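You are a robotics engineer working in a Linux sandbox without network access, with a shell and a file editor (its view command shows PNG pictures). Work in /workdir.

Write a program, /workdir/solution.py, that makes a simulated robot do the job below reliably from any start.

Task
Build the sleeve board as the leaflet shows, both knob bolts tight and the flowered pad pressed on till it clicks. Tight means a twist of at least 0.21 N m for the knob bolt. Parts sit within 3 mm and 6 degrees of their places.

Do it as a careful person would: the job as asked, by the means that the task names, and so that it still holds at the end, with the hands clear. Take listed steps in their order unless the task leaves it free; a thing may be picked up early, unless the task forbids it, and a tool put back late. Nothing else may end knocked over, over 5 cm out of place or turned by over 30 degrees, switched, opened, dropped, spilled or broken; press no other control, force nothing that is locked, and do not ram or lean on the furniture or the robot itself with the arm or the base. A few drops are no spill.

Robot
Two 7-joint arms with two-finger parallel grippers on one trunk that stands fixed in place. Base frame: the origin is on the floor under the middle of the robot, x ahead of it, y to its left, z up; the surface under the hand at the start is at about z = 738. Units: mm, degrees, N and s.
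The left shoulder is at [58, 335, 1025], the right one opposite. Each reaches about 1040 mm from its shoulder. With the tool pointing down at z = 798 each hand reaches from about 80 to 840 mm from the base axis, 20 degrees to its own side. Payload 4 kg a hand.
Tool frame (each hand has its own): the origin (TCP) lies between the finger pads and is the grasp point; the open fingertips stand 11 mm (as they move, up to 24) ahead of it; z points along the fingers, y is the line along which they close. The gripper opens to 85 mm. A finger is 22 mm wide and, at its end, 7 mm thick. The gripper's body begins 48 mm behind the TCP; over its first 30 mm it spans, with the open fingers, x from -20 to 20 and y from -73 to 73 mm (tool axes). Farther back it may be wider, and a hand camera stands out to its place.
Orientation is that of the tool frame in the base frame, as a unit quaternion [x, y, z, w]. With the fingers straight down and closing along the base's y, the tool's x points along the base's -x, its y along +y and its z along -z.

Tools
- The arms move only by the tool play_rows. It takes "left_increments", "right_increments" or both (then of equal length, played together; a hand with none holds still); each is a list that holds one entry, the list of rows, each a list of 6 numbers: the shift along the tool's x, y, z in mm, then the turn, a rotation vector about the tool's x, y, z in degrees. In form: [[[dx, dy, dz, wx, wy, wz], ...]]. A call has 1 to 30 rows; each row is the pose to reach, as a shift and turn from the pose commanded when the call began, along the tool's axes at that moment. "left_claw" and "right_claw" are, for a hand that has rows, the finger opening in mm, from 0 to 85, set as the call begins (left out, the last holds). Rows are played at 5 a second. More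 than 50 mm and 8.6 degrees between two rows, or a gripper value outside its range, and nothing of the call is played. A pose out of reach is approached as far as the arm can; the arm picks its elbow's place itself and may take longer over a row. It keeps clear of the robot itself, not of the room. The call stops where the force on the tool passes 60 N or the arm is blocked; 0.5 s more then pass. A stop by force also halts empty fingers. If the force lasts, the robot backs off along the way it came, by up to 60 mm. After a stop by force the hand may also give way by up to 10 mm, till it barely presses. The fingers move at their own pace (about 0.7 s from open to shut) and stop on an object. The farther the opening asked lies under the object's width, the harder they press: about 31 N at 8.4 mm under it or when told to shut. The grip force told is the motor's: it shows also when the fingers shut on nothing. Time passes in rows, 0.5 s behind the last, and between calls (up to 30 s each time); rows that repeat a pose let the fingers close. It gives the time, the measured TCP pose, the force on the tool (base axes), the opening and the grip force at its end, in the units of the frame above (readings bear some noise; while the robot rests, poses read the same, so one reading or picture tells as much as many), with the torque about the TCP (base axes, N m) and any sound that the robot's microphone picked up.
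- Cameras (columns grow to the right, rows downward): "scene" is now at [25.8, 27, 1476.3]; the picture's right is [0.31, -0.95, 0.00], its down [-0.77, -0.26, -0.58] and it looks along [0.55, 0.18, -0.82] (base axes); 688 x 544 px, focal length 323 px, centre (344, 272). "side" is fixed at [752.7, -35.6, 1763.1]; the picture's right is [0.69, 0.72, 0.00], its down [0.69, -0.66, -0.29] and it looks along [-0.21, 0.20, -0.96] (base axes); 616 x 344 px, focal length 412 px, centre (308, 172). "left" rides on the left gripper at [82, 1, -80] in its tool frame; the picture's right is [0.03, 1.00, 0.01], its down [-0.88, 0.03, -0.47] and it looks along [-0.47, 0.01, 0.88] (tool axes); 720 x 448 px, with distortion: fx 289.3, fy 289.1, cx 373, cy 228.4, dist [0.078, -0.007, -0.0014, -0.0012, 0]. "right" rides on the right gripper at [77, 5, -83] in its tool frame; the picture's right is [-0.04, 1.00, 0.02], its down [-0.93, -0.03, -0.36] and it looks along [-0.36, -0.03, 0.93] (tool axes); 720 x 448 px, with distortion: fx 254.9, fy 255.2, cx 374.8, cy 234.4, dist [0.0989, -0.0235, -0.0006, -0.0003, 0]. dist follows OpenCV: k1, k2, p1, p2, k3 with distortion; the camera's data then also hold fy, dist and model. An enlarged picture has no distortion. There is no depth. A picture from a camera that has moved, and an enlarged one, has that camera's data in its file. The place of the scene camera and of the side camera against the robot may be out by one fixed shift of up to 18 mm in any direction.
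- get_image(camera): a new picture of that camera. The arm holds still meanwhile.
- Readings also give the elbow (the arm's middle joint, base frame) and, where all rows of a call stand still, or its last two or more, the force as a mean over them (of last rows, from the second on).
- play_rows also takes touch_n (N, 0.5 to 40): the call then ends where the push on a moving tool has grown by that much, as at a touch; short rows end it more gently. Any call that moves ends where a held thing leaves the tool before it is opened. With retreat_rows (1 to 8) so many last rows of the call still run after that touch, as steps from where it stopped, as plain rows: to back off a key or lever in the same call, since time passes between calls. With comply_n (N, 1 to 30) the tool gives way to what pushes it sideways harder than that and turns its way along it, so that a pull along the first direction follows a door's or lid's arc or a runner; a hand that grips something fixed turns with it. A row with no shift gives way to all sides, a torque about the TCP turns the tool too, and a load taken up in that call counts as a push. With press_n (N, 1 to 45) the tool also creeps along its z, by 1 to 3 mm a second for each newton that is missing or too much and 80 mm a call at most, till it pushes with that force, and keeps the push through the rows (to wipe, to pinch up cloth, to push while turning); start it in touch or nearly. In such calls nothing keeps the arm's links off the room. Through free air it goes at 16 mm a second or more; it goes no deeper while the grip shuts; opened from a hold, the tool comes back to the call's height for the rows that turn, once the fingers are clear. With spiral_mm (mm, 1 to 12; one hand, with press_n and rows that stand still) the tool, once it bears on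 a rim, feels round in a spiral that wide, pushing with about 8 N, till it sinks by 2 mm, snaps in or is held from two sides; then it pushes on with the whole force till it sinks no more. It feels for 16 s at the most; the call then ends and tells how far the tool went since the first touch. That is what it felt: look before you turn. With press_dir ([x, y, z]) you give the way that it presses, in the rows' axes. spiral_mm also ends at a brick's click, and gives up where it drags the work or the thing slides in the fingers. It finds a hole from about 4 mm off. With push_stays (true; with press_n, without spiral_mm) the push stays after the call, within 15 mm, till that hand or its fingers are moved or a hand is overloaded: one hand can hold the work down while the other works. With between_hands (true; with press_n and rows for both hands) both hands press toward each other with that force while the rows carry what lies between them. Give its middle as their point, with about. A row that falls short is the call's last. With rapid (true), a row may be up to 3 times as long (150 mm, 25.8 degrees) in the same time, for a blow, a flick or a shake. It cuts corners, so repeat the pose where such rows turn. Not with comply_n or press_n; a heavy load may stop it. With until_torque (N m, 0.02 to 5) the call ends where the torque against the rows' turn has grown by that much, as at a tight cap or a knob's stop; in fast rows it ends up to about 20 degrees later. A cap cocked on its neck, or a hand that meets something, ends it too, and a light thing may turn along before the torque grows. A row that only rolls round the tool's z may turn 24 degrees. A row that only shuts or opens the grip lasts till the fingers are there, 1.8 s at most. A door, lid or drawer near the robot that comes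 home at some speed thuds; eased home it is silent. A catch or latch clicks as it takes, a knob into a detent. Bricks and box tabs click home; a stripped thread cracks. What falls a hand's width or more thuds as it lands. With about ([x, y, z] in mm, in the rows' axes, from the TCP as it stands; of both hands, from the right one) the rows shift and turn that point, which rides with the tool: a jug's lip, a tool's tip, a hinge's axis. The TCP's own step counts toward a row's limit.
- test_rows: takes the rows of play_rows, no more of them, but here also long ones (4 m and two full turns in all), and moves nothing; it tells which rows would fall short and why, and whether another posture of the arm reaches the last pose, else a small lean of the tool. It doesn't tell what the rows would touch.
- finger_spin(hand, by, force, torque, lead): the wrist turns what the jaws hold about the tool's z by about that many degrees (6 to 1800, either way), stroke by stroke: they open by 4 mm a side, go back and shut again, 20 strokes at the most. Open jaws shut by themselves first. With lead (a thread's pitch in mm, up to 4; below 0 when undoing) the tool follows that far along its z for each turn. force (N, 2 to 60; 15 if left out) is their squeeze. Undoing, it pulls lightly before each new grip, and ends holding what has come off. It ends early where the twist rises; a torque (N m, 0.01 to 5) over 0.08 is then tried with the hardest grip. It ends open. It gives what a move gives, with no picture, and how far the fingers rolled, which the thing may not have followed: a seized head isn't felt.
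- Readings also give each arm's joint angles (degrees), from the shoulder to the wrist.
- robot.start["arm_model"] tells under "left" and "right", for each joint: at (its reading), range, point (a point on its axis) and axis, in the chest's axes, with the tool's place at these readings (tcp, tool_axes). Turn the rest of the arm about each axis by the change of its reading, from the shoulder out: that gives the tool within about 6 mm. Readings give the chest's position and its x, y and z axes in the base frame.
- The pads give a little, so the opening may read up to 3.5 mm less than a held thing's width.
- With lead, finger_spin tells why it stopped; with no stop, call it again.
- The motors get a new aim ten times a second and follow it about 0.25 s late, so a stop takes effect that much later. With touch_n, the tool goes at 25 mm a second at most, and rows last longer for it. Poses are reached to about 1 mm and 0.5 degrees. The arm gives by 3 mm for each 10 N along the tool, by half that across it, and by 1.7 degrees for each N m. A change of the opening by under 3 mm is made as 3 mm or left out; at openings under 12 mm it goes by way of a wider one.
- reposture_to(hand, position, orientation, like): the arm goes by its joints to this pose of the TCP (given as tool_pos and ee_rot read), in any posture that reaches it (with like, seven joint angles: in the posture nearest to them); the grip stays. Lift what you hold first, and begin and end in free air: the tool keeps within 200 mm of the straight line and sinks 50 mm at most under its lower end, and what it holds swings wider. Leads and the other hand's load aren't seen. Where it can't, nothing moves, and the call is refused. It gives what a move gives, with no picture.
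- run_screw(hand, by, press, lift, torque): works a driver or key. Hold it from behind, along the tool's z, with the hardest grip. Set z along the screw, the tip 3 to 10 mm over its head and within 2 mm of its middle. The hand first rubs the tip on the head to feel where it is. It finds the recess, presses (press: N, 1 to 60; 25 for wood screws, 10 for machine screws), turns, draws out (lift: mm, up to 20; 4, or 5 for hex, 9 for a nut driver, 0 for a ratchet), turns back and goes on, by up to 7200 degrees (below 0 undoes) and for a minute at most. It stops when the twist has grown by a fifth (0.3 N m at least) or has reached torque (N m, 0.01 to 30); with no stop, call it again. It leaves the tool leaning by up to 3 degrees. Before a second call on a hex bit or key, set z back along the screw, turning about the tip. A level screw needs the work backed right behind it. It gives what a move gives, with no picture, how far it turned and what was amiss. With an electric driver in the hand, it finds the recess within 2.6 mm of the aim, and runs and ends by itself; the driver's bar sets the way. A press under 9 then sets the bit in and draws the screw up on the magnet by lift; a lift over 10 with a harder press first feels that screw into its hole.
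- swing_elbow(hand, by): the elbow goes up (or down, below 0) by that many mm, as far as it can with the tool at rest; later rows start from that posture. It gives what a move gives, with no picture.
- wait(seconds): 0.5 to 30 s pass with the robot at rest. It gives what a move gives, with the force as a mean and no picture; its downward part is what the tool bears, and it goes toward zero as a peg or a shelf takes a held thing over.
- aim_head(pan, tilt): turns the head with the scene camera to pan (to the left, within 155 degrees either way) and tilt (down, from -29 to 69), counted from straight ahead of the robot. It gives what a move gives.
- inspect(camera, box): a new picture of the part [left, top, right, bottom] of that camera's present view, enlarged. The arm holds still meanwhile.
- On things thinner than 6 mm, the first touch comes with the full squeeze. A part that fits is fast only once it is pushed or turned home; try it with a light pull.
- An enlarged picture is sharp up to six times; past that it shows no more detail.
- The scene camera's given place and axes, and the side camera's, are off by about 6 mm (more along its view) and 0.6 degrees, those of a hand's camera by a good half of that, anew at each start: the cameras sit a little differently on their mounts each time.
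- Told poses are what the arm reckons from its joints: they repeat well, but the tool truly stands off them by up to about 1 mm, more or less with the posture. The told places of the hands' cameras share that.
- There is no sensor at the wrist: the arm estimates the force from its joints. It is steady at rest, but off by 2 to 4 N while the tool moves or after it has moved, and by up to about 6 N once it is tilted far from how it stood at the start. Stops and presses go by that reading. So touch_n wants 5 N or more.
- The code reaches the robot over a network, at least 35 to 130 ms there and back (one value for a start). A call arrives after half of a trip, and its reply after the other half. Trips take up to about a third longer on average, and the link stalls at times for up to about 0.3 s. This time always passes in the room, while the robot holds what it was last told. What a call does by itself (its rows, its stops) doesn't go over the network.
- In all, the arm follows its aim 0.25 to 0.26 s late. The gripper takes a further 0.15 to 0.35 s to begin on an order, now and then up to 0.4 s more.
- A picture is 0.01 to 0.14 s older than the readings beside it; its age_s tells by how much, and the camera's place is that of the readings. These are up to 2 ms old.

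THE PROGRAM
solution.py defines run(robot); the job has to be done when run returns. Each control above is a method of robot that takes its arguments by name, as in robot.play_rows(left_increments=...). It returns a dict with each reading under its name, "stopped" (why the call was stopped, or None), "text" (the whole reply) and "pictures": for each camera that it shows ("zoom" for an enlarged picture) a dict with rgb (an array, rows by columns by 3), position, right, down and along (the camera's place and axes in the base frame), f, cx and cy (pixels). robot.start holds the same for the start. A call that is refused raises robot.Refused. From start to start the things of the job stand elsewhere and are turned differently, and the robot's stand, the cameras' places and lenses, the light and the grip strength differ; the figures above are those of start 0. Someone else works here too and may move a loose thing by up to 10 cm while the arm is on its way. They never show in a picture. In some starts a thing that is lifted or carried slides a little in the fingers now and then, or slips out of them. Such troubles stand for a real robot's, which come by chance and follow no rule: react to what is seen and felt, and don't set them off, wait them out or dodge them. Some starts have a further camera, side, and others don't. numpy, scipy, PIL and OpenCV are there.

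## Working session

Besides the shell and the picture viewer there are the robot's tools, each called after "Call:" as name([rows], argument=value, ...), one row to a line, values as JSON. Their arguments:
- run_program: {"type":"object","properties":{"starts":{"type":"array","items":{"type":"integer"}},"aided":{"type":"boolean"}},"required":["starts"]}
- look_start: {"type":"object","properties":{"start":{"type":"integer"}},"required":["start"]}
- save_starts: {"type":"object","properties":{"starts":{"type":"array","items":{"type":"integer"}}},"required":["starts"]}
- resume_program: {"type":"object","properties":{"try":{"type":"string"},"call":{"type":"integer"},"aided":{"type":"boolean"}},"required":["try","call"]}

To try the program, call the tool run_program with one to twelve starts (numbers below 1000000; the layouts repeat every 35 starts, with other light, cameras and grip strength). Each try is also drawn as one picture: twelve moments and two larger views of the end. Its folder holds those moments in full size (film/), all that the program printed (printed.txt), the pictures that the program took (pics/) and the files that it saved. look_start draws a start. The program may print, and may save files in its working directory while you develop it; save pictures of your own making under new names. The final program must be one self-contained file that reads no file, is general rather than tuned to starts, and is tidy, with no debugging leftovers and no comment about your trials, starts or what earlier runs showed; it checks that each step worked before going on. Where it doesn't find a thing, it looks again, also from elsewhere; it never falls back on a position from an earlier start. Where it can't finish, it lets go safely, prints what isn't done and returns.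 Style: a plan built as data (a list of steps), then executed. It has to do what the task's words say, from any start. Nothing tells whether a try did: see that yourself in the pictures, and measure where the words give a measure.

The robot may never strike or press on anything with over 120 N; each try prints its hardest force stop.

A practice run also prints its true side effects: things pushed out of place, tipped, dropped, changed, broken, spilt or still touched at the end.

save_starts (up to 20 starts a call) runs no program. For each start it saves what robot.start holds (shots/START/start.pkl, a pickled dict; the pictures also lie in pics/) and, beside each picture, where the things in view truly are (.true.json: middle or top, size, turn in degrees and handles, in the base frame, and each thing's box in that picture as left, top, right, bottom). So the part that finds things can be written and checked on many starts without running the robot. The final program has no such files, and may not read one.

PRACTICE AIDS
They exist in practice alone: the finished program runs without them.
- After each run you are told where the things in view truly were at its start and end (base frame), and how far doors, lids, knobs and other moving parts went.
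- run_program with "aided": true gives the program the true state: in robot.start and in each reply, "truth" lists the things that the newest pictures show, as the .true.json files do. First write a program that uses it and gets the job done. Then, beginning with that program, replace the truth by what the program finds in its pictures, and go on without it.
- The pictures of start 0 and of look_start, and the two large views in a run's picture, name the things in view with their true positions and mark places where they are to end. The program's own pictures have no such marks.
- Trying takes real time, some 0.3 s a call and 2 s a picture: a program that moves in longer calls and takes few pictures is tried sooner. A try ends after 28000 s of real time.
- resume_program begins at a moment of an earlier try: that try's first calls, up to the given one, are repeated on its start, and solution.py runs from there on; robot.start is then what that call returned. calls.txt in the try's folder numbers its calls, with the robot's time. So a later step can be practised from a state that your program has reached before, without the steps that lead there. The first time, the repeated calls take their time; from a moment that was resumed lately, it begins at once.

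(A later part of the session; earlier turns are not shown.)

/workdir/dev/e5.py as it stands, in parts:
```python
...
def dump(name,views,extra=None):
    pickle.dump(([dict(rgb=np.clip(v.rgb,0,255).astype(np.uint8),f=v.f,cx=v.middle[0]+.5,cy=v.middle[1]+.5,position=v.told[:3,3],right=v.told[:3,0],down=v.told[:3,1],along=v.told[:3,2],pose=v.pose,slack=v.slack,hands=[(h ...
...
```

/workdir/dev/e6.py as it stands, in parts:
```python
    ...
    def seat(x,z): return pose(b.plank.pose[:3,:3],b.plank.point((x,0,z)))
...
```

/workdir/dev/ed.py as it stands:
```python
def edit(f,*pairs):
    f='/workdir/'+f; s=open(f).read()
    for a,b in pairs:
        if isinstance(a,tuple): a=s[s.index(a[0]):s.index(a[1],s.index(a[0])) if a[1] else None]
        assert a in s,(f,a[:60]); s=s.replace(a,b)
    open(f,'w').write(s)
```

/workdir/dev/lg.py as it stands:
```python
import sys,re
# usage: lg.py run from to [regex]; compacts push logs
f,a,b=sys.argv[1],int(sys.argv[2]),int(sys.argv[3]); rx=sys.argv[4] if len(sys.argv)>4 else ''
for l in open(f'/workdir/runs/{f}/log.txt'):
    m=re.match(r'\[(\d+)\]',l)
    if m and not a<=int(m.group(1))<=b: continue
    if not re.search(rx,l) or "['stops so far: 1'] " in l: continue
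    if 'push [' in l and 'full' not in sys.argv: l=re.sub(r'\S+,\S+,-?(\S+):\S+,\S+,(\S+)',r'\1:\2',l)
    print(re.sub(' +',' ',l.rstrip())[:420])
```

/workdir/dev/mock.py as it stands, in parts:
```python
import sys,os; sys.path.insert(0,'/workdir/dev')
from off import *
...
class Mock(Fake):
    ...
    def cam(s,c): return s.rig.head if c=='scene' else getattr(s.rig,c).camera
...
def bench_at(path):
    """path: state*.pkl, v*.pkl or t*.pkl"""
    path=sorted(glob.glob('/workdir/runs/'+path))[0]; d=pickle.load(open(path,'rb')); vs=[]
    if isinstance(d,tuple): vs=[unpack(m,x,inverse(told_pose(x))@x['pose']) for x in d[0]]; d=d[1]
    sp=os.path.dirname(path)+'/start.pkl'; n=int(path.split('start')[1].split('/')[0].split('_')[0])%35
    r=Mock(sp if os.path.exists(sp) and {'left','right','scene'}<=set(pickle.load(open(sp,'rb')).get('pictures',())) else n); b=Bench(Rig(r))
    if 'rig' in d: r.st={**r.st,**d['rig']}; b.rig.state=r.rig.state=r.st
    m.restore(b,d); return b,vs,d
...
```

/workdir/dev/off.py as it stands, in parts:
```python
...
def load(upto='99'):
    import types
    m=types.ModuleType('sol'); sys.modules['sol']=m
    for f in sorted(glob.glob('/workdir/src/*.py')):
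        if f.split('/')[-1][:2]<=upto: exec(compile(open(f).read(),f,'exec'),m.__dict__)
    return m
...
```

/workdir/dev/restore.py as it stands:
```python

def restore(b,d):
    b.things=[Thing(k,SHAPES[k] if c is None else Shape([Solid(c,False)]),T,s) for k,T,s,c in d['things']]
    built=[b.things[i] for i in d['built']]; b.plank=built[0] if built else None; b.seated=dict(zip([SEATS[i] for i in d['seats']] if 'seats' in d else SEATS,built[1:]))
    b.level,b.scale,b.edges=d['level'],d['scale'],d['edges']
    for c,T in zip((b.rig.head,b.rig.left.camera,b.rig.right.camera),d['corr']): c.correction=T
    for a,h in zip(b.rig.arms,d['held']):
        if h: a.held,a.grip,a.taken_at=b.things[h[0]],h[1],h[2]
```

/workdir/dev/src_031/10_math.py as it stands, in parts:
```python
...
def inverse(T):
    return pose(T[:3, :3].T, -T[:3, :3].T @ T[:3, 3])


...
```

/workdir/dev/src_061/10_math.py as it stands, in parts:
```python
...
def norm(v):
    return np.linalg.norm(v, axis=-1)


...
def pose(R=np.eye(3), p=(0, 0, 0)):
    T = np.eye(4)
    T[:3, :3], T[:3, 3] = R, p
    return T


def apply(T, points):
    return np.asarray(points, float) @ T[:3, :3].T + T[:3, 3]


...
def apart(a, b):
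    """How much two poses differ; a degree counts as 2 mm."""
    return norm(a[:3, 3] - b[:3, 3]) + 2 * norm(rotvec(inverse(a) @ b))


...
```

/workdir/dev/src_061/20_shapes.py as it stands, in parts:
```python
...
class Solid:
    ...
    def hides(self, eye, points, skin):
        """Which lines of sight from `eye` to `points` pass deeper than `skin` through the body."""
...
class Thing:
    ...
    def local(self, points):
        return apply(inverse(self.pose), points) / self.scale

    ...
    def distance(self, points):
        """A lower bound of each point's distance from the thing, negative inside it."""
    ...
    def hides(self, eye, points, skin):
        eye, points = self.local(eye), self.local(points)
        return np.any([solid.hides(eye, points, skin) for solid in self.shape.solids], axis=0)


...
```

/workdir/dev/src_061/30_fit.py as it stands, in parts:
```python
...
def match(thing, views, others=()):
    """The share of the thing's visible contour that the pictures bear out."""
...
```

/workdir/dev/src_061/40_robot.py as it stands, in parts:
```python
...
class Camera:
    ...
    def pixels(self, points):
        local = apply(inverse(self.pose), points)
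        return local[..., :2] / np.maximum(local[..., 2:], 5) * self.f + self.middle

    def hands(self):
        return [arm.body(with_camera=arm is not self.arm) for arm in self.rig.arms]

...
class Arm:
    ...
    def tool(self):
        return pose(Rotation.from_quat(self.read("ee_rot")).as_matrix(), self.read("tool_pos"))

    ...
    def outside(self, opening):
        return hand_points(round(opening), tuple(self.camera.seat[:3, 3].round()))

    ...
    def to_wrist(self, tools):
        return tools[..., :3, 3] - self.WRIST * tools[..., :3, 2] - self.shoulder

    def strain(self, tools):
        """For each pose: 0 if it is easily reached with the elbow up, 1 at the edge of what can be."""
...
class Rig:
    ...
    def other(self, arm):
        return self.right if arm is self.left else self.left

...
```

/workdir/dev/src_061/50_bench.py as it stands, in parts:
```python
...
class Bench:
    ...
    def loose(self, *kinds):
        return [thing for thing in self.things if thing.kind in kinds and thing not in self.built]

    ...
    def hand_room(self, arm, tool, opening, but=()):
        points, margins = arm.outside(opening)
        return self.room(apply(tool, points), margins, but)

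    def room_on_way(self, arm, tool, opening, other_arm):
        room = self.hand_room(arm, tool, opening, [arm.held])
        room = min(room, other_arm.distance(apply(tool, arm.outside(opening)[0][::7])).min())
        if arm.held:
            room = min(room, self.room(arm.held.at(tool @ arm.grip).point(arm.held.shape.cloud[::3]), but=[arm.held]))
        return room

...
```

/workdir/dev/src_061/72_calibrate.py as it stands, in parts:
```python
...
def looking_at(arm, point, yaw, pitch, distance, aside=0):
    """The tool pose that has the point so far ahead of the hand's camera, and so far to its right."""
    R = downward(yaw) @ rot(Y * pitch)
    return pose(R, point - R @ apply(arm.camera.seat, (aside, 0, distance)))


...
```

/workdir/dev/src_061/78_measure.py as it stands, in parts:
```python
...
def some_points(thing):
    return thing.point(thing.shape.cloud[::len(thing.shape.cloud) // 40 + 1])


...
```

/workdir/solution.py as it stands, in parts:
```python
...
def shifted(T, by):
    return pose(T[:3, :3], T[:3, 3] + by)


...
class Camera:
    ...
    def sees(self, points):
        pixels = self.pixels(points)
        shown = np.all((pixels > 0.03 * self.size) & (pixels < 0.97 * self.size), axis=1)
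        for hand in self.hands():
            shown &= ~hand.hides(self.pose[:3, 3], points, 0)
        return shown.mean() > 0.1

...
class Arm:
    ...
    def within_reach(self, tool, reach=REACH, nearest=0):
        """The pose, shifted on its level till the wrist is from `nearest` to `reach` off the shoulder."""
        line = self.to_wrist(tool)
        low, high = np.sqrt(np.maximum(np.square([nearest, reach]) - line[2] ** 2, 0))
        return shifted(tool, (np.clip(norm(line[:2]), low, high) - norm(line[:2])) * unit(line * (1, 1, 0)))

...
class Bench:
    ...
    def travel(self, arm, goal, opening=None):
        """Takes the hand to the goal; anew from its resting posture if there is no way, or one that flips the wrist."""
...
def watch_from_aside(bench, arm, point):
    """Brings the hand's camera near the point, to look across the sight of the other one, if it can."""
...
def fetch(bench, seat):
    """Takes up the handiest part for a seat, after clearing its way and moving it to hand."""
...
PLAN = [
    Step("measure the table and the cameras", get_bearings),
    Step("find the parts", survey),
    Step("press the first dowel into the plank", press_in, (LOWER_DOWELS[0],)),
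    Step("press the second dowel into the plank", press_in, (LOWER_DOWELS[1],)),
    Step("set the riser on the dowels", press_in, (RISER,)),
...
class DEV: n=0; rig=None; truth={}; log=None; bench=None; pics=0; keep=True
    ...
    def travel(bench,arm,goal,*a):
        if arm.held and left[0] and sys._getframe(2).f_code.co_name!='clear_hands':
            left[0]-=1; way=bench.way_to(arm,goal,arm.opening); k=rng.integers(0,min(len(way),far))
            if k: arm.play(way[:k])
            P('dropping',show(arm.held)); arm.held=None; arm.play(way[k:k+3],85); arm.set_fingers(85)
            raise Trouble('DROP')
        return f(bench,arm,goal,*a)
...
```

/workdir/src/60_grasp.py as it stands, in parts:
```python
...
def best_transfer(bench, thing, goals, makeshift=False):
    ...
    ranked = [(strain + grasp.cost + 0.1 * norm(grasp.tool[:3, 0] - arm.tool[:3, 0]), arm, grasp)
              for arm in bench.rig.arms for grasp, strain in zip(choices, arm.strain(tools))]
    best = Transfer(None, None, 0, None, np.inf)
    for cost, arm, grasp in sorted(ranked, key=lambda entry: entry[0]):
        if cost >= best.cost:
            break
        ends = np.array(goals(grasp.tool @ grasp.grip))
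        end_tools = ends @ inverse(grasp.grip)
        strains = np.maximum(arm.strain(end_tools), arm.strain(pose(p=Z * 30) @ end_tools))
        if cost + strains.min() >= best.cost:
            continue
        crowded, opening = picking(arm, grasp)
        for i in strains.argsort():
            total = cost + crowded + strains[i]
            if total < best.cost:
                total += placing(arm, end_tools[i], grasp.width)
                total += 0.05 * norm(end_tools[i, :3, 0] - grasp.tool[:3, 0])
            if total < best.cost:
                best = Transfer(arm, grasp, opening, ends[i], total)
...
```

```bash
cd /workdir; grep -n "def watch_from_aside" -B32 -A34 src/*.py | sed 's/^src[^ ]*[-:][0-9]*[-:]//' ; sed -n '494,500p' runs/061_start241/calls.txt | cut -c1-200; echo; python3 - <<'E'
import glob,re,collections
c=collections.Counter()
for f in glob.glob('/workdir/runs/05[089]*/log.txt')+glob.glob('/workdir/runs/061*/log.txt'):
    for l in open(f):
        m=re.match(r'\[\d+\] measure_grip (\w+).* m([\d. ]+)$',l.strip())
        if m: c[m[1],len(m[2].split())-1]+=1
print(sorted(c.items()))
E
```

```text
# ---------------------------------------------------------------- looking about

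def looking_at(arm, point, yaw, pitch, distance, aside=0):
    """The tool pose that has the point so far ahead of the hand's camera, and so far to its right."""
    R = downward(yaw) @ rot(Y * pitch)
    return pose(R, point - R @ apply(arm.camera.seat, (aside, 0, distance)))


def lookout(bench, arm, point, turn, pitch, distance, aside):
    """A free pose like the one asked for, from which the hand looks down on the point, or None."""
    yaw = heading(point - arm.shoulder) + turn * arm.side
    for more_pitch, way in itertools.product((0, -20, 20), (1, -1)):
        tool = arm.within_reach(looking_at(arm, point, yaw, pitch + more_pitch, distance, way * aside), 705)
        x, y, z = apply(inverse(tool @ arm.camera.seat), point)
        in_view = abs(x) < 0.8 * z and -0.5 * z < y < 0.2 * z
        if in_view and arm.strain(tool[None])[0] < arm.BALK and bench.hand_room(arm, tool, 85) > 45:
            return tool
    return None


def go_looking(bench, arm, point, view_from):
    """Takes the hand to a lookout; False if there is none, or no way to it."""
    tool = lookout(bench, arm, point, *view_from)
    way = tool is not None and bench.way_to(arm, tool, 85)
    return bool(way) and not arm.play(way, 85)


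def watch_from_aside(bench, arm, point):
    """Brings the hand's camera near the point, to look across the sight of the other one, if it can."""
    busy = bench.rig.other(arm)
    body, sight = busy.body(), unit(point - busy.camera.pose[:3, 3])
    tools = np.array([looking_at(arm, point, *view_from)
                      for view_from in itertools.product(range(0, 360, 15), (-40, -25, -10), (260, 330, 400))])
    eyes = (tools @ arm.camera.seat)[:, :3, 3]
    wrists = arm.to_wrist(tools) + arm.shoulder - busy.to_wrist(busy.tool) - busy.shoulder
    costs = arm.strain(tools) + 2 * (unit(point - eyes) @ sight) ** 2 + norm(point - eyes) / 400
    costs[wrists[:, 1] * arm.side < 220] = np.inf
    for i in costs.argsort()[:np.isfinite(costs).sum()]:
        hidden = any(thing.hides(eyes[i], point[None], 1)[0] for thing in (body, *bench.loose("leaflet")))
        hand = apply(tools[i], arm.outside(85)[0][::5])
        if not hidden and body.distance(hand).min() > 80 and bench.hand_room(arm, tools[i], 85) > 50:
            way = bench.way_to(arm, tools[i], 85)
            if way:
                arm.play(way, 85)
                return


def views_of(bench, points, margin):
    """Enlarged pictures of the points from every camera that has a free sight of some of them."""
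    points = np.atleast_2d(points)
    cameras = (bench.rig.head, *(arm.camera for arm in bench.rig.arms))
    return [camera.look(points, margin) for camera in cameras if camera.sees(points)]


def overview(bench, with_hands=True):
    """Sharp views of the whole table, with the arms out of the way."""
    rig = bench.rig
    for arm in rig.arms:
        bench.rest(arm)
    find_table(bench, rig.head.look())
    spots = raster(30, bench.level)
    table = spots[bench.inland(spots) > 0]
494 623.0 s play_rows
495 628.1 s play_rows
496 629.9 s play_rows
497 629.9 s inspect
498 630.0 s inspect
499 633.1 s play_rows
500 633.2 s inspect

[]
```

```bash
cd /workdir; python3 - <<'E'
import glob,re,collections
c=collections.Counter(); L=[]
for f in sorted(glob.glob('/workdir/runs/05[089]*/log.txt')+glob.glob('/workdir/runs/061*/log.txt')):
    for l in open(f):
        m=re.match(r'\[(\d+)\]\s+measure_grip\s+([a-z]+).*m(\d[\d. ]+)$',l.strip())
        if m:
            n=len(m[3].split())-1; c[m[2],n]+=1
            if n<2 or (n==2 and m[2]=='bolt'): L.append((f.split('/')[-2],m[1],m[2],m[3]))
print(sorted(c.items())); print(len(L))
E
cat > /tmp/a.py <<'E'
from mock import *
import re,collections
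c=collections.Counter(); bad=[]
for f in sorted(glob.glob('/workdir/runs/05[89]*/log.txt')+glob.glob('/workdir/runs/061*/log.txt')):
    last=-99
    for l in open(f):
        mm=re.match(r'\[(\d+)\]\s+measure_grip\s+([a-z]+)',l.strip())
        if mm and int(mm[1])>last+10:
            last=int(mm[1]); p=os.path.dirname(f)+'/v%04d.pkl'%last
            if not os.path.exists(p): continue
            d=pickle.load(open(p,'rb')); r=d[1]['rig']
            P=[np.array(x['position']) for x in d[0]]
            tag=''.join('H' if q[2]>1400 else 'L' if norm(q-r['left_tool_pos'])<130 else 'R' for q in P)
            c[mm[2],tag]+=1
            if 'L' not in tag or 'R' not in tag: bad.append((p.split('runs/')[1],mm[2],tag))
print(sorted(c.items())); print(bad); pickle.dump(bad,open('/tmp/bad.pkl','wb'))
E
dev/py /tmp/a.py
```

```text
[(('board', 3), 92), (('bolt', 1), 9), (('bolt', 2), 84), (('bolt', 3), 103), (('dowel', 2), 147), (('dowel', 3), 227), (('pad', 2), 2), (('pad', 3), 92), (('riser', 3), 94), (('washer', 1), 3), (('washer', 2), 81), (('washer', 3), 100)]
96
[(('board', 'HLR'), 36), (('bolt', 'HL'), 12), (('bolt', 'HLR'), 41), (('bolt', 'HR'), 1), (('bolt', 'L'), 4), (('bolt', 'LR'), 18), (('dowel', 'HL'), 2), (('dowel', 'HLR'), 96), (('dowel', 'LR'), 46), (('pad', 'HLR'), 37), (('riser', 'HLR'), 36), (('washer', 'HL'), 2), (('washer', 'HLR'), 38), (('washer', 'HR'), 4), (('washer', 'L'), 2), (('washer', 'LR'), 26)]
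[('058_start212/v0459.pkl', 'washer', 'L'), ('058_start213/v0494.pkl', 'washer', 'HR'), ('058_start215/v0927.pkl', 'washer', 'HR'), ('058_start216/v0518.pkl', 'washer', 'HR'), ('058_start217/v0705.pkl', 'bolt', 'HR'), ('059_start223/v0518.pkl', 'bolt', 'HL'), ('059_start230/v0473.pkl', 'washer', 'L'), ('059_start232/v0504.pkl', 'bolt', 'HL'), ('059_start232/v0575.pkl', 'bolt', 'HL'), ('059_start233/v0090.pkl', 'dowel', 'HL'), ('059_start233/v0258.pkl', 'dowel', 'HL'), ('059_start233/v0512.pkl', 'bolt', 'HL'), ('059_start233/v0597.pkl', 'bolt', 'L'), ('059_start233/v0657.pkl', 'bolt', 'L'), ('059_start233/v0709.pkl', 'bolt', 'L'), ('059_start233/v0758.pkl', 'bolt', 'L'), ('061_start235/v0512.pkl', 'bolt', 'HL'), ('061_start236/v0641.pkl', 'bolt', 'HL'), ('061_start239/v0525.pkl', 'washer', 'HL'), ('061_start239/v0605.pkl', 'bolt', 'HL'), ('061_start240/v0484.pkl', 'washer', 'HR'), ('061_start241/v0498.pkl', 'bolt', 'HL'), ('061_start241/v0561.pkl', 'bolt', 'HL'), ('061_start241/v0621.pkl', 'bolt', 'HL'), ('061_start241/v0676.pkl', 'bolt', 'HL'), ('061_start242/v0592.pkl', 'bolt', 'HL'), ('061_start250/v0930.pkl', 'washer', 'HL')]
```

```bash
cd /workdir; cat > /tmp/a.py <<'E'
from mock import *
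for p,kind,tag in pickle.load(open('/tmp/bad.pkl','rb')):
    b,vs,d=bench_at(p)
    arm=b.rig.right if 'L' in tag else b.rig.left; busy=b.rig.other(arm); held=busy.held
    point=held.centre*(1,1,0)+Z*(held.pose[2,3]-15)
    body=busy.body()
    tools=np.array([looking_at(arm,point,*v) for v in itertools.product(range(0,360,15),(-40,-25,-10),(260,330,400))])
    eyes=(tools@arm.camera.seat)[:,:3,3]
    wr=arm.to_wrist(tools)+arm.shoulder-busy.to_wrist(busy.tool)-busy.shoulder
    ok=np.isfinite(arm.strain(tools)); n=[ok.sum()]
    ok&=wr[:,1]*arm.side>=220; n.append(ok.sum())
    ok&=np.array([ok[i] and not any(t.hides(eyes[i],point[None],1)[0] for t in (body,*b.loose('leaflet'))) for i in range(len(ok))]); n.append(ok.sum())
    ok&=np.array([ok[i] and body.distance(apply(tools[i],arm.outside(85)[0][::5])).min()>80 for i in range(len(ok))]); n.append(ok.sum())
    ok&=np.array([ok[i] and b.hand_room(arm,tools[i],85)>50 for i in range(len(ok))]); n.append(ok.sum())
    pts=np.vstack([some_points(held),point]); c=arm.camera; px=c.pixels(pts)
    print(p[:18],kind,tag,point.round(),'moved',round(apart(arm.tool,arm.watch)),[int(x) for x in n],'infield',np.all((px>0.03*c.size)&(px<0.97*c.size),1).mean().round(2),'hid',[float(h.hides(c.pose[:3,3],pts,0).mean().round(2)) for h in c.hands()],'busy z',busy.tool[:3,2].round(2))
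E
dev/py /tmp/a.py
```

```text
058_start212/v0459 washer L [659. 319. 836.] moved 1 [25, 16, 15, 0, 0] infield 1.0 hid [0.92, 0.0] busy z [ 0.31 -0.22 -0.92]
058_start213/v0494 washer HR [636. 107. 856.] moved 418 [88, 30, 28, 11, 11] infield 1.0 hid [0.0, 0.92] busy z [ 0.11  0.07 -0.99]
058_start215/v0927 washer HR [673. 160. 853.] moved 412 [92, 30, 22, 9, 9] infield 1.0 hid [0.0, 0.97] busy z [ 0.21  0.16 -0.97]
058_start216/v0518 washer HR [549. 216. 839.] moved 306 [123, 31, 23, 5, 5] infield 1.0 hid [0.0, 0.92] busy z [ 0.09  0.09 -0.99]
058_start217/v0705 bolt HR [448.  69. 840.] moved 2 [114, 7, 7, 1, 0] infield 1.0 hid [1.0, 0.44] busy z [ 0.26 -0.46 -0.85]
059_start223/v0518 bolt HL [525. 198. 835.] moved 1 [61, 3, 3, 0, 0] infield 1.0 hid [0.21, 1.0] busy z [-0.03  0.67 -0.74]
059_start230/v0473 washer L [764. 321. 834.] moved 4 [15, 10, 10, 0, 0] infield 1.0 hid [0.97, 0.0] busy z [ 0.32 -0.21 -0.92]
059_start232/v0504 bolt HL [413. 332. 850.] moved 2 [35, 3, 3, 0, 0] infield 1.0 hid [0.33, 1.0] busy z [-0.23  0.63 -0.74]
059_start232/v0575 bolt HL [416. 274. 851.] moved 2 [45, 3, 3, 0, 0] infield 1.0 hid [0.23, 1.0] busy z [-0.17  0.65 -0.74]
059_start233/v0090 dowel HL [479. 352. 772.] moved 1 [39, 24, 24, 1, 0] infield 1.0 hid [0.12, 1.0] busy z [ 0. -0. -1.]
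059_start233/v0258 dowel HL [478. 352. 828.] moved 1 [33, 23, 23, 1, 0] infield 1.0 hid [0.2, 1.0] busy z [ 0. -0. -1.]
059_start233/v0512 bolt HL [478. 380. 848.] moved 4 [27, 3, 3, 0, 0] infield 1.0 hid [0.64, 1.0] busy z [ 0.18  0.65 -0.74]
059_start233/v0597 bolt L [480. 319. 849.] moved 4 [36, 0, 0, 0, 0] infield 1.0 hid [0.62, 1.0] busy z [ 0.46  0.76 -0.46]
059_start233/v0657 bolt L [482. 317. 835.] moved 4 [39, 0, 0, 0, 0] infield 1.0 hid [0.54, 0.97] busy z [ 0.44  0.71 -0.55]
059_start233/v0709 bolt L [481. 319. 835.] moved 4 [39, 0, 0, 0, 0] infield 1.0 hid [0.62, 0.97] busy z [ 0.48  0.77 -0.42]
059_start233/v0758 bolt L [481. 318. 835.] moved 4 [39, 0, 0, 0, 0] infield 1.0 hid [0.62, 0.97] busy z [ 0.48  0.77 -0.41]
061_start235/v0512 bolt HL [444. 320. 849.] moved 1 [35, 2, 2, 0, 0] infield 1.0 hid [0.41, 1.0] busy z [-0.25  0.63 -0.74]
061_start236/v0641 bolt HL [521. 183. 839.] moved 1 [63, 3, 3, 0, 0] infield 1.0 hid [0.36, 1.0] busy z [ 0.35  0.57 -0.74]
061_start239/v0525 washer HL [602. 291. 835.] moved 2 [28, 16, 10, 0, 0] infield 1.0 hid [0.92, 0.0] busy z [ 0.23 -0.12 -0.97]
061_start239/v0605 bolt HL [603. 291. 838.] moved 1 [28, 0, 0, 0, 0] infield 1.0 hid [0.62, 0.9] busy z [ 0.38  0.7  -0.61]
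061_start240/v0484 washer HR [645. 135. 843.] moved 419 [96, 33, 28, 10, 10] infield 1.0 hid [0.0, 0.97] busy z [ 0.21  0.17 -0.96]
061_start241/v0498 bolt HL [441. 278. 840.] moved 1 [45, 3, 3, 0, 0] infield 1.0 hid [0.36, 1.0] busy z [ 0.29  0.61 -0.74]
061_start241/v0561 bolt HL [443. 277. 826.] moved 1 [47, 3, 3, 0, 0] infield 1.0 hid [0.41, 0.97] busy z [ 0.3   0.63 -0.72]
061_start241/v0621 bolt HL [440. 278. 826.] moved 1 [47, 3, 3, 0, 0] infield 1.0 hid [0.44, 0.97] busy z [ 0.29  0.62 -0.73]
061_start241/v0676 bolt HL [443. 276. 826.] moved 1 [47, 3, 3, 0, 0] infield 1.0 hid [0.44, 0.97] busy z [ 0.29  0.62 -0.73]
061_start242/v0592 bolt HL [433. 220. 839.] moved 1 [51, 3, 3, 0, 0] infield 1.0 hid [0.64, 1.0] busy z [ 0.16  0.65 -0.74]
061_start250/v0930 washer HL [683. 217. 852.] moved 3 [33, 17, 17, 0, 0] infield 1.0 hid [0.92, 0.0] busy z [ 0.  0. -1.]
```

```bash
cd /workdir; cat > dev/aside.py <<'E'
"""which cameras see a part over its seat"""
from mock import *
import collections
c=collections.Counter(); costs=[]
for step in sys.argv[1].split(','):
  for run in [p.split('/')[-1] for p in sorted(glob.glob('/workdir/runs/05[89]_*')+glob.glob('/workdir/runs/061_*')) if glob.glob(p+f'/state*_{step}.pkl')]:
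    b,_,d=bench_at(f'{run}/state*_{step}.pkl'); seat=PLAN[int(step)].seats[0]
    m.examine=lambda *a:None
    try:
        tr=m.fetch(b,seat); arm,part=tr.arm,tr.arm.held
        above=shifted(tr.goal,Z*(seat.mouth-seat.release+22))@inverse(arm.grip)
        b.travel(arm,arm.within_reach(above))
        point=part.centre*(1,1,0)+Z*(part.pose[2,3]-15)
        m.watch_from_aside(b,b.rig.other(arm),point)
    except Trouble as e: print(run,step,e); c['trouble']+=1; continue
    pts=np.vstack([some_points(part),point])
    tag=''.join(n for n,cam in zip('HOA',(b.rig.head,arm.camera,b.rig.other(arm).camera)) if cam.sees(pts))
    c[tag]+=1; costs.append((tr.cost,arm.strain(arm.tool[None])[0]))
    if 'A' not in tag: print(run,step,arm.name,tag,point.round(),arm.tool[:3,2].round(2),np.round(costs[-1],2),flush=True)
print(c,np.mean(costs,0))
E
cp solution.py /tmp/sol_before.py; cat dev/off.py | head -30; python3 dev/lg.py 059_start233 585 800 | cut -c1-170 | head -40
```

```text
"""offline helpers: load modules, fake robot from a saved start"""
import glob,pickle,sys,time
import numpy as np
np.set_printoptions(precision=2,suppress=True,linewidth=200)
def load(upto='99'):
    import types
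    m=types.ModuleType('sol'); sys.modules['sol']=m
    for f in sorted(glob.glob('/workdir/src/*.py')):
        if f.split('/')[-1][:2]<=upto: exec(compile(open(f).read(),f,'exec'),m.__dict__)
    return m
class Fake:
    class Refused(Exception): pass
    def __init__(s,n): s.start=pickle.load(open(n if isinstance(n,str) else f'/workdir/shots/{n}/start.pkl','rb'))
    def get_image(s,camera): return {'pictures':{camera:s.start['pictures'][camera]}}
def use(g,upto='99'):
    m=load(upto); g.update({k:v for k,v in m.__dict__.items() if not k.startswith('__')}); return m
def pic(path):
    import json,cv2
    d=json.load(open(path+'.json')); d['rgb']=cv2.imread(path+'.png')[:,:,::-1].copy(); return d
def draw(v,things,k=1,col=(0,255,0)):
    import cv2
    im=cv2.resize(np.clip(v.rgb,0,255).astype(np.uint8),None,fx=k,fy=k,interpolation=cv2.INTER_CUBIC)
    for t in things:
        for a,b in (v.project(v.contour(t,things)[0])+.5)*k-.5: im[int(round(b)),int(round(a))]=col
    return im[:,:,::-1].copy()
def unpack(m,d,corr=None):
    import cv2
    d=dict(d); d['rgb']=cv2.imdecode(d['rgb'],1)
    v=m.View(d,np.eye(4) if corr is None else corr,d['slack'],[m.Thing('hand',m.Shape([m.Solid(c) for c in cs]),p) for p,cs in d['hands']])
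    return v
[589] locate bolt[670.6 -0.4 755.2] y88.2 t82.2 m0.61 0.54 0.56 0.73
[594] picked bolt left cost 1.2 lean 20 open 28.9 of 28.0 F 42.0
[597] measure_grip bolt[487.4 329.2 918.4] y47.5 t6.7 m0.86 0.86
[597] grip change [-11.18 -0.8 14.58] [-64.65 -5.35 -38.78] plank [ 0. -0.41 0. ] open 28.9
[599] measure_grip bolt[481.5 318.5 898.6] y24.4 t1.0 m0.77 0.77
[599] grip change [ 0.41 0.16 -0.99] [19.27 0.74 13.01] plank [-0.07 -0.12 0. ] open 28.9
[608] push [4. 9.] [-2.4 -2.8 -0.4] 1.5:-1 2.7:-1 3.1:2 3.1:7 3.2:11 3.1:3
[618] push [78.16 9. ] [ 0.7 -3.2 -0.1] 1.0:3 1.0:6 1.0:12 1.0:4
[631] push [78.96 9. ] [-1.2 -1.8 -0.7] 1.2:-0 1.7:3 1.7:9 1.7:1
[644] push [78.96 9. ] [-0.3 -3. -0.5] 1.4:-1 1.7:4 1.7:7 1.8:11 1.8:2
[653] push [78.16 9. ] [-0.7 -2.9 -0.2] 1.0:0 1.0:5 1.0:8 1.1:12 1.2:3
[657] measure_grip bolt[478.3 311.7 898.9] y23.9 t4.2 m0.83 0.83
[657] grip change [ 7.39 0.24 -7.42] [0.33 4.21 0.16] plank [-0.32 -0.07 0. ] open 28.3
[659] measure_grip bolt[479.4 315.6 899.4] y47.8 t4.2 m0.90 0.90
[659] grip change [ 2.81 0.23 -6.68] [-21.09 3.95 -10.6 ] plank [0.07 0.04 0. ] open 28.3
[667] push [4.63 9. ] [-1.6 -2.9 -0.6] 1.8:-1 1.7:1 1.8:6 1.8:12 1.6:3
[681] push [80.89 9. ] [-1.1 -1.3 -0.2] 1.6:-0 1.8:2 1.8:7 1.9:9 1.9:4
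[688] push [80. 9.] [-1.4 -2.9 -1.2] 1.0:2 1.0:6 1.1:11 1.0:1
[694] push [79.87 9. ] [-2.3 -4.3 0. ] 0.8:2 0.8:6 0.9:11 0.8:4
[705] push [79.87 9. ] [-2.7 -3.4 0.3] 0.8:3 0.9:8 0.9:11 0.6:4
[709] measure_grip bolt[480.3 318.4 900.7] y47.6 t1.3 m0.88 0.88
[709] grip change [ 0.94 0.1 -1.59] [-0.22 1.37 -0.11] plank [-0.02 -0.15 0. ] open 28.3
[711] measure_grip bolt[481.6 318.2 898.5] y59.8 t0.3 m0.84 0.84
[711] grip change [ 0.03 -0.12 -0.11] [-11.1 -0.33 -4.96] plank [0.01 0.11 0. ] open 28.3
[718] push [4.83 9. ] [ 0.4 -2.6 -1. ] 1.6:-0 2.0:3 2.0:8 2.1:0
[724] push [79.98 9. ] [-0.9 -2.1 -1.4] 1.2:0 1.2:5 1.3:9 0.8:-0
[735] push [80.89 9. ] [-1.5 -1.8 -0.9] 1.7:-0 1.9:2 2.0:8 2.0:12 2.0:2
[745] push [79.49 9. ] [-1. -2.8 0.2] 0.4:2 0.4:6 0.5:10 0.5:3
[754] push [80.08 9. ] [-0.3 -3. -1.5] 1.1:-1 1.1:2 1.0:6 1.1:10 1.1:2
[758] measure_grip bolt[480.9 317.7 901. ] y47.7 t1.4 m0.89 0.89
[758] grip change [ 0.48 0.11 -1.7 ] [11.26 1.36 4.81] plank [0.18 0.45 0. ] open 28.3
[760] measure_grip bolt[481.1 318. 898.2] y47.9 t0.9 m0.89 0.89
[760] grip change [ 1.26 0.03 -1.77] [-0.29 1.05 -0.11] plank [-0.03 -0.11 0. ] open 28.3
[765] push [4.06 9. ] [-1.3 -3.6 -1.4] 1.0:-1 2.6:-0 4.2:-1 4.1:-1
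[796] push [75.85 9. ] [-0.5 -3.5 -0.8] 1.2:0 2.6:-1 4.3:-1 5.6:-1 7.3:-1 8.4:-0 12.4:-0 17.0:0 20.5:-0 24.8:-1 28.2:-1 32.9:-0 36.8:-0 40.1:-0 44.7:-0 48.3:-1 53.0:-1 56
[800] measure_seated bolt[481. 320.5 810.4] y112.7 t0.6 m0.87 0.87 0.85
[800] seated True [-2.26 0.76 6.5 ]
[800] STEP 12 tighten both knob bolts cpu 117
```

```bash
cd /workdir; (time dev/py dev/aside.py 10,11) > /tmp/h1.txt 2>&1 & sleep 8; cat > /tmp/e.py <<'E'
import sys; sys.path.insert(0,'/workdir/dev')
from ed import edit
edit('src/60_grasp.py',
('''        strains = np.maximum(arm.strain(end_tools), arm.strain(pose(p=Z * 30) @ end_tools))
''','''        strains = np.maximum(arm.strain(end_tools), arm.strain(pose(p=Z * 30) @ end_tools))
        strains += np.maximum(end_tools[:, 1, 2] * arm.side, 0)     # leaning to the other arm, it blocks the cameras
'''))
edit('src/70_survey.py',('(-40, -25, -10), (260, 330, 400))','(-40, -25, -10), (260, 330, 400, 500))'))
E
python3 /tmp/e.py; (time dev/py dev/aside.py 10,11) > /tmp/h2.txt 2>&1; wait; cat /tmp/h1.txt /tmp/h2.txt
```

```text
058_start216 10 left HO [541. 271. 843.] [-0.09  0.67 -0.74] [0.46 0.  ]
058_start217 10 the left arm finds no free way
059_start223 10 left HO [525. 197. 836.] [-0.    0.67 -0.74] [0.11 0.  ]
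059_start232 10 left HO [413. 332. 850.] [-0.23  0.63 -0.74] [0.54 0.  ]
059_start233 10 left HO [477. 381. 849.] [ 0.17  0.65 -0.74] [0.11 0.  ]
061_start235 10 left HO [443. 321. 850.] [-0.26  0.62 -0.74] [0.24 0.  ]
061_start239 10 left HO [603. 291. 837.] [ 0.4   0.68 -0.61] [0.53 0.  ]
061_start241 10 left HO [442. 277. 840.] [ 0.28  0.61 -0.74] [0.11 0.  ]
058_start217 11 right HO [448.  70. 841.] [ 0.27 -0.46 -0.85] [0.12 0.01]
059_start227 11 left HO [648. 228. 843.] [ 0.14  0.51 -0.85] [0.12 0.  ]
059_start232 11 left HO [415. 273. 850.] [-0.17  0.65 -0.74] [0.11 0.  ]
059_start233 11 left O [481. 319. 849.] [ 0.4   0.68 -0.61] [0.45 0.  ]
061_start236 11 left HO [522. 184. 840.] [ 0.34  0.58 -0.74] [0.11 0.  ]
061_start242 11 left HO [433. 221. 839.] [ 0.17  0.65 -0.74] [0.11 0.  ]
Counter({'HOA': 37, 'OA': 18, 'HO': 12, 'trouble': 1, 'O': 1}) [0.37 0.07]

real	5m14.063s
user	5m10.847s
sys	0m0.268s
058_start216 10 left HO [541. 271. 843.] [-0.26 -0.62 -0.74] [0.47 0.  ]
059_start223 10 left HO [525. 197. 836.] [-0.34 -0.58 -0.74] [0.14 0.  ]
059_start227 11 left HO [648. 228. 843.] [-0.14 -0.51 -0.85] [0.14 0.02]
Counter({'HOA': 60, 'OA': 6, 'HO': 3}) [0.34 0.08]

real	5m36.212s
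user	5m33.264s
sys	0m0.236sTraceback (most recent call last):
  File "/tmp/e.py", line 8, in <module>
    edit('src/70_survey.py',('(-40, -25, -10), (260, 330, 400))','(-40, -25, -10), (260, 330, 400, 500))'))
    ~~~~^^^^^^^^^^^^^^^^^^^^^^^^^^^^^^^^^^^^^^^^^^^^^^^^^^^^^^^^^^^^^^^^^^^^^^^^^^^^^^^^^^^^^^^^^^^^^^^^^^^
  File "/workdir/dev/ed.py", line 5, in edit
    assert a in s,(f,a[:60]); s=s.replace(a,b)
           ^^^^^^
AssertionError: ('/workdir/src/70_survey.py', '(-40, -25, -10), (260, 330, 400))')
```

```bash
cd /workdir; grep -ln "def watch_from_aside" src/*; cat > /tmp/a.py <<'E'
from mock import *
for run,step in (('058_start216','10'),('059_start223','10'),('059_start227','11')):
    b,_,d=bench_at(f'{run}/state*_{step}.pkl'); seat=PLAN[int(step)].seats[0]
    m.examine=lambda *a:None
    tr=m.fetch(b,seat); busy,part=tr.arm,tr.arm.held
    above=shifted(tr.goal,Z*(seat.mouth-seat.release+22))@inverse(busy.grip)
    b.travel(busy,busy.within_reach(above)); arm=b.rig.other(busy)
    point=part.centre*(1,1,0)+Z*(part.pose[2,3]-15)
    body=busy.body()
    tools=np.array([looking_at(arm,point,*v) for v in itertools.product(range(0,360,15),(-40,-25,-10),(260,330,400))])
    eyes=(tools@arm.camera.seat)[:,:3,3]
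    wr=arm.to_wrist(tools)+arm.shoulder-busy.to_wrist(busy.tool)-busy.shoulder
    ok=np.isfinite(arm.strain(tools)); n=[ok.sum()]
    ok&=wr[:,1]*arm.side>=220; n.append(ok.sum())
    ok&=np.array([ok[i] and not any(t.hides(eyes[i],point[None],1)[0] for t in (body,*b.loose('leaflet'))) for i in range(len(ok))]); n.append(ok.sum())
    ok&=np.array([ok[i] and body.distance(apply(tools[i],arm.outside(85)[0][::5])).min()>80 for i in range(len(ok))]); n.append(ok.sum())
    ok&=np.array([ok[i] and b.hand_room(arm,tools[i],85)>50 for i in range(len(ok))]); n.append(ok.sum())
    m.watch_from_aside(b,arm,point)
    pts=np.vstack([some_points(part),point]); c=arm.camera; px=c.pixels(pts)
    print(run,point.round(),'moved',round(apart(arm.tool,arm.watch)),[int(x) for x in n],'eye',c.pose[:3,3].round(),'infield',np.all((px>0.03*c.size)&(px<0.97*c.size),1).mean().round(2),'hid',[float(h.hides(c.pose[:3,3],pts,0).mean().round(2)) for h in c.hands()],'busy z',busy.tool[:3,2].round(2),'x',busy.tool[:3,0].round(2))
    print(np.sort(part.local(pts)[:,2]).round())
E
dev/py /tmp/a.py
```

```text
src/72_calibrate.py
058_start216 [541. 271. 843.] moved 0 [38, 35, 35, 0, 0] eye [ 226. -654. 1096.] infield 1.0 hid [0.03, 1.0] busy z [-0.26 -0.62 -0.74] x [ 0.28  0.69 -0.67]
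[-16.   4.   4.  13.  19.  19.  25.  36.  42.  48.  48.  57.  63.  63.  69.  81.  87.  90.  90.  90.  90.  90.  90.  92.  92.  96.  96.  99. 100. 100. 102. 102. 102. 105. 105. 105. 106. 106. 106.]
059_start223 [525. 197. 836.] moved 0 [61, 49, 49, 1, 0] eye [ 224. -654. 1105.] infield 1.0 hid [0.0, 1.0] busy z [-0.34 -0.58 -0.74] x [ 0.37  0.64 -0.67]
[-16.   4.   4.  13.  19.  19.  25.  36.  42.  48.  48.  57.  63.  63.  69.  81.  87.  90.  90.  90.  90.  90.  90.  92.  92.  96.  96.  99. 100. 100. 102. 102. 102. 105. 105. 105. 106. 106. 106.]
059_start227 [648. 228. 843.] moved 0 [36, 29, 29, 0, 0] eye [ 219. -655. 1106.] infield 1.0 hid [0.05, 1.0] busy z [-0.14 -0.51 -0.85] x [ 0.22  0.82 -0.53]
[-15.   4.   4.  13.  19.  19.  25.  36.  42.  48.  48.  57.  63.  63.  69.  81.  87.  90.  90.  90.  90.  90.  90.  92.  92.  96.  96.  99. 100. 100. 102. 102. 102. 105. 105. 105. 106. 106. 106.]
```

```bash
cd /workdir; cat >> /tmp/a.py <<'E'
    V=list(itertools.product(range(0,360,15),(-40,-25,-10),(260,330,400)))
    S=arm.strain(tools)
    for i in np.flatnonzero(np.isfinite(S))[::4]:
        P=apply(tools[i],arm.outside(85)[0][::5]); D=body.distance(P); j=D.argmin()
        print('   ',V[i],round(S[i],1),tools[i][:3,3].round(),round(D[j]),P[j].round(),[round(float(s.distance(body.local(P[j:j+1]))[0])) for s in body.shape.solids])
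    break
E
dev/py /tmp/a.py | tail -12; sed -n 20,75p src/20_shapes.py
```

```text
058_start216 [541. 271. 843.] moved 0 [38, 35, 35, 0, 0] eye [ 226. -654. 1096.] infield 1.0 hid [0.03, 1.0] busy z [-0.26 -0.62 -0.74] x [ 0.28  0.69 -0.67]
[-16.   4.   4.  13.  19.  19.  25.  36.  42.  48.  48.  57.  63.  63.  69.  81.  87.  90.  90.  90.  90.  90.  90.  92.  92.  96.  96.  99. 100. 100. 102. 102. 102. 105. 105. 105. 106. 106. 106.]
    return np.c_[x + r * np.cos(t), y + r * np.sin(t)]


def outline(x0, x1, w0, w1, r0, r1, inset=0.0):
    """A trapezoid from x0 (width w0, corner radius r0) to x1 (w1, r1)."""
    slope = np.arctan2((w0 - w1) / 2, x1 - x0)
    side = []
    for x, r, start, end in ((x1 - r1, r1, 0, np.pi / 2 - slope), (x0 + r0, r0, np.pi / 2 - slope, np.pi)):
        y = w0 / 2 - (x - x0) * np.tan(slope) - r / np.cos(slope)
        t = np.linspace(start, end, 6)
        side.extend(np.c_[x + (r - inset) * np.cos(t), y + (r - inset) * np.sin(t)])
    return np.vstack([side, np.array(side[::-1]) * (1, -1)])


def at_height(xy, z):
    return np.c_[xy, np.full(len(xy), float(z))]


def prism(xy, z0, z1):
    return np.vstack([at_height(xy, z0), at_height(xy, z1)])


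def lathed(profile, x=0.0, y=0.0):
    return np.vstack([at_height(circle(x, y, r), z) for z, r in profile])


def box(xs, ys, zs):
    return np.array(list(itertools.product(xs, ys, zs)), float)


class Solid:
    """A convex body. Its silhouette is matched with the pictures if `drawn`."""

    def __init__(self, corners, drawn=True):
        self.corners, self.drawn = corners, drawn
        self.planes = np.unique(ConvexHull(corners).equations.round(4), axis=0)
        self.centre = (corners.min(0) + corners.max(0)) / 2
        self.radius = norm(corners - self.centre).max()

    def heights(self, points):
        return points @ self.planes[:, :3].T + self.planes[:, 3]

    def hides(self, eye, points, skin):
        """Which lines of sight from `eye` to `points` pass deeper than `skin` through the body."""
        hidden = norm(np.cross(unit(points - eye), self.centre - eye)) < self.radius - skin
        start = self.heights(eye) + skin
        change = self.heights(points[hidden]) + skin - start
        change[np.abs(change) < 1e-9] = 1e-9
        share = -start / change
        enters = np.where(change < 0, share, 0).max(1, initial=0)
        leaves = np.where(change > 0, share, 1).min(1, initial=1)
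        hidden[hidden] = enters < leaves
        return hidden


class Shape:Traceback (most recent call last):
  File "/tmp/a.py", line 26, in <module>
    print('   ',V[i],round(S[i],1),tools[i][:3,3].round(),round(D[j]),P[j].round(),[round(float(s.distance(body.local(P[j:j+1]))[0])) for s in body.shape.solids])
                                                                                                ^^^^^^^^^^
AttributeError: 'Solid' object has no attribute 'distance'
```

```bash
cd /workdir; sed -i 's/float(s.distance(body.local(P\[j:j+1\]))\[0\])/float(s.heights(body.local(P[j:j+1])).max())/' /tmp/a.py; dev/py /tmp/a.py | tail -10; sed -n 140,183p src/20_shapes.py
```

```text
    (165, -40, 260) 1.7 [419. 305. 936.] -31 [ 187.  391. 1158.] [352, 341, 319, 386, 386, 386, 300, 327, 351, 325, 327, 357, 172, -31]
    (195, -25, 260) 0.2 [446. 247. 966.] 23 [ 304.  185. 1184.] [276, 275, 268, 276, 275, 268, 265, 245, 227, 241, 241, 322, 209, 137]
    (210, -40, 260) 1.0 [431. 209. 936.] 20 [ 266.  114. 1091.] [272, 271, 264, 272, 271, 264, 261, 241, 223, 237, 255, 318, 314, 204]
    (210, -10, 260) 1.4 [485. 240. 987.] 17 [473. 285. 983.] [47, 36, 17, 81, 81, 81, 50, 70, 62, 135, 175, 74, 227, 264]
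    (255, -40, 260) 0.4 [507. 149. 936.] 20 [564.  85. 962.] [122, 121, 133, 122, 121, 133, 167, 187, 179, 252, 292, 191, 396, 424]
    (255, -25, 330) 0.5 [ 501.  123. 1008.] 20 [ 569.   94. 1082.] [195, 194, 187, 195, 194, 187, 184, 164, 146, 160, 197, 241, 334, 359]
    (255, -10, 400) 1.0 [ 503.  127. 1098.] 20 [ 571.  100. 1147.] [234, 233, 226, 234, 233, 226, 223, 203, 185, 199, 199, 280, 299, 339]
    (270, -25, 260) 0.1 [539. 173. 966.] 20 [ 535.   30. 1008.] [198, 197, 190, 198, 197, 190, 187, 194, 186, 259, 299, 244, 424, 416]
    (285, -40, 260) 0.0 [572. 148. 936.] 20 [583. 128. 997.] [110, 109, 107, 110, 109, 102, 110, 130, 122, 195, 235, 156, 342, 398]
    (285, -25, 330) 0.3 [ 580.  122. 1008.] 20 [ 545.   68. 1159.] [271, 270, 263, 271, 270, 263, 260, 240, 222, 236, 236, 317, 322, 352]
    shape: Shape
    pose: np.ndarray
    scale: float = 1.0

    def point(self, local):
        return apply(self.pose, np.asarray(local, float) * self.scale)

    def local(self, points):
        return apply(inverse(self.pose), points) / self.scale

    @property
    def centre(self):
        return self.point(self.shape.centre)

    @property
    def tilt(self):
        return angle_between(self.pose[:3, 2], Z)

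    @property
    def lies(self):
        return bool(self.tilt > 15)

    def at(self, new_pose):
        return Thing(self.kind, self.shape, new_pose, self.scale)

    def distance(self, points):
        """A lower bound of each point's distance from the thing, negative inside it."""
        local = self.local(points)
        gap = norm(np.maximum(np.maximum(self.shape.low - local, local - self.shape.high), 0))
        near = gap < 20
        if near.any():
            exact = np.min([solid.heights(local[near]).max(1) for solid in self.shape.solids], axis=0)
            gap[near] = np.where(gap[near] > 0, np.maximum(exact, gap[near]), exact)
        return gap * self.scale

    def hides(self, eye, points, skin):
        eye, points = self.local(eye), self.local(points)
        return np.any([solid.hides(eye, points, skin) for solid in self.shape.solids], axis=0)


def fingertip(opening):
    """How far the fingertips stand ahead of the tool's origin; they swing on links."""
    return 11 + 0.94 * (np.sqrt(57.15 ** 2 - (opening / 2 - 4.9) ** 2) - 43.04)
```

```bash
cd /workdir; cat > /tmp/e.py <<'E'
import sys; sys.path.insert(0,'/workdir/dev')
from ed import edit
edit('src/20_shapes.py',('        near = gap < 20\n','        near = gap < (150 if self.kind == "hand" else 20)\n'))
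E
python3 /tmp/e.py; cat > /tmp/a.py <<'E'
from mock import *
import re,collections
D=collections.defaultdict(list)
for f in sorted(glob.glob('/workdir/runs/059*/log.txt')+glob.glob('/workdir/runs/061*/log.txt')):
    last=-99; b=None
    for l in open(f):
        mm=re.match(r'\[(\d+)\]\s+measure_grip\s+([a-z]+)',l.strip())
        if mm and int(mm[1])>last+10:
            last=int(mm[1]); p=os.path.dirname(f)+'/v%04d.pkl'%last
            if not os.path.exists(p): continue
            if b is None: b=bench_at(f.split('/')[-2]+'/state*_03.pkl')[0]
            b.rig.state={**b.rig.state,**pickle.load(open(p,'rb'))[1]['rig']}
            L,R=b.rig.arms
            D[mm[2]].append(min(a.body().distance(apply(c.tool,c.outside(85)[0][::5])).min() for a,c in ((L,R),(R,L))))
for k,v in D.items(): print(k,np.percentile(v,[0,5,25,50,75]).round())
E
dev/py /tmp/a.py; grep -n "body()\|\.hands" src/*.py
```

```text
dowel [ 65.  70.  78.  99. 132.]
riser [ 74.  75.  90.  95. 111.]
board [ 67.  72.  78.  93. 102.]
washer [ 68.  74.  83. 104. 138.]
bolt [ 57.  73.  87. 123. 189.]
pad [ 73.  79.  88.  92. 102.]
src/30_fit.py:42:        self.slack, self.hands, self.table_colour = slack, hands, None
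src/30_fit.py:79:        for thing in (*self.hands, *others):
src/40_robot.py:35:        for hand in self.hands():
src/40_robot.py:44:        return View(picture, self.correction, np.hypot(0.2, (distance / 600) ** 2) if self.arm else 0.7, self.hands())
src/50_bench.py:82:        other_arm, ends = self.rig.other(arm).body(), np.array([arm.tool[:3, 3], goal[:3, 3]])
src/72_calibrate.py:33:    body, sight = busy.body(), unit(point - busy.camera.pose[:3, 3])
```

```bash
cd /workdir; cat > /tmp/e.py <<'E'
import sys; sys.path.insert(0,'/workdir/dev')
from ed import edit
edit('src/20_shapes.py',('        near = gap < (150 if self.kind == "hand" else 20)\n','        near = gap < within\n'),
('''    def distance(self, points):
        """A lower bound of each point's distance from the thing, negative inside it."""''','''    def distance(self, points, within=20):
        """Each point's distance from the thing, negative inside it; beyond `within` only a lower bound."""'''))
edit('src/72_calibrate.py',('body.distance(hand).min() > 80','body.distance(hand, 100).min() > 85'))
edit('src/50_bench.py',('arm.outside(opening)[0][::7])).min())','arm.outside(opening)[0][::7]), 50).min())'))
E
python3 /tmp/e.py; (time dev/py dev/aside.py 08,02) > /tmp/h1.txt 2>&1 & (time dev/py dev/aside.py 10,11) > /tmp/h2.txt 2>&1; wait; cat /tmp/h1.txt /tmp/h2.txt
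```

```text
058_start213 08 right HO [632. 166. 855.] [ 0.18  0.18 -0.97] [1.61 0.23]
Counter({'HOA': 43, 'OA': 28, 'HO': 1}) [0.33 0.03]

real	3m0.211s
user	2m57.365s
sys	0m0.380s
Counter({'HOA': 63, 'OA': 6}) [0.34 0.08]

real	5m49.670s
user	5m48.255s
sys	0m0.247s
```

```bash
cd /workdir; grep -n "drag(\|point_at(\|fingertips_on(\|borne_out(" src/*.py; python3 - <<'E'
import glob,re,collections
import numpy as np
for what in ('locate','measure_seated','measure_grip'):
  for kind in ('washer','dowel'):
    L=[]
    for f in sorted(glob.glob('/workdir/runs/0[3-6]*/log.txt')):
        for l in open(f):
            m=re.match(r'\[(\d+)\]\s+'+what+r'\s+'+kind+r'(.*)t([\d.]+) m(\d[\d. ]+)$',l.strip())
            if m: L.append((float(m[4].split()[0]),f.split('/')[-2],m[1],re.sub(' +',' ',m[2]),m[3],m[4]))
    print(what,kind,np.histogram([x[0] for x in L],[0,.4,.45,.5,.55,.6,.65,.7,.75,.8,1.01])[0])
    if kind=='washer':
        for x in sorted(L):
            if .535<x[0]<.7: print('   ',*x[1:])
E
```

```text
src/78_measure.py:13:def borne_out(bench, thing, views):
src/78_measure.py:42:    if not thing.shape.is_round and not borne_out(bench, thing, views):
src/78_measure.py:47:    return borne_out(bench, thing, views)
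src/78_measure.py:64:    if not any(borne_out(bench, part, views) for part in (bench.deck, bench.plank)):
src/78_measure.py:94:    if not borne_out(bench, held, views):
src/78_measure.py:118:        return borne_out(bench, part, views) and miss < (5 if part.kind in ("bolt", "pad") else 3) and part.tilt < 10
src/80_handling.py:107:def fingertips_on(bench, arm, thing, local, opening=0, sink=0.01, pitches=(0, 15, -15, 30, -30), onward=(0, 0, 0)):
src/80_handling.py:119:def point_at(bench, thing, local, onward=(0, 0, 0)):
src/80_handling.py:121:    cost, tool, arm = min(((*fingertips_on(bench, arm, thing, local, onward=onward), arm) for arm in bench.rig.arms),
src/80_handling.py:134:def drag(bench, thing, by):
src/80_handling.py:138:    arm = point_at(bench, thing, thing.local(thing.point(local) + Z * height * thing.scale), by)[0]
src/80_handling.py:149:    arm, tool = point_at(bench, part, local)
src/90_job.py:65:    drag(bench, thing, by)
src/90_job.py:201:    return fingertips_on(bench, arm, bolt, KNOB, 29, 5, [0])
locate washer [0 0 0 0 0 0 0 0 0 0]
locate dowel [0 0 0 0 0 0 0 0 0 0]
measure_seated washer [0 0 0 0 0 0 0 0 0 0]
measure_seated dowel [0 0 0 0 0 0 0 0 0 0]
measure_grip washer [0 0 0 0 0 0 0 0 0 0]
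measure_grip dowel [0 0 0 0 0 0 0 0 0 0]
```

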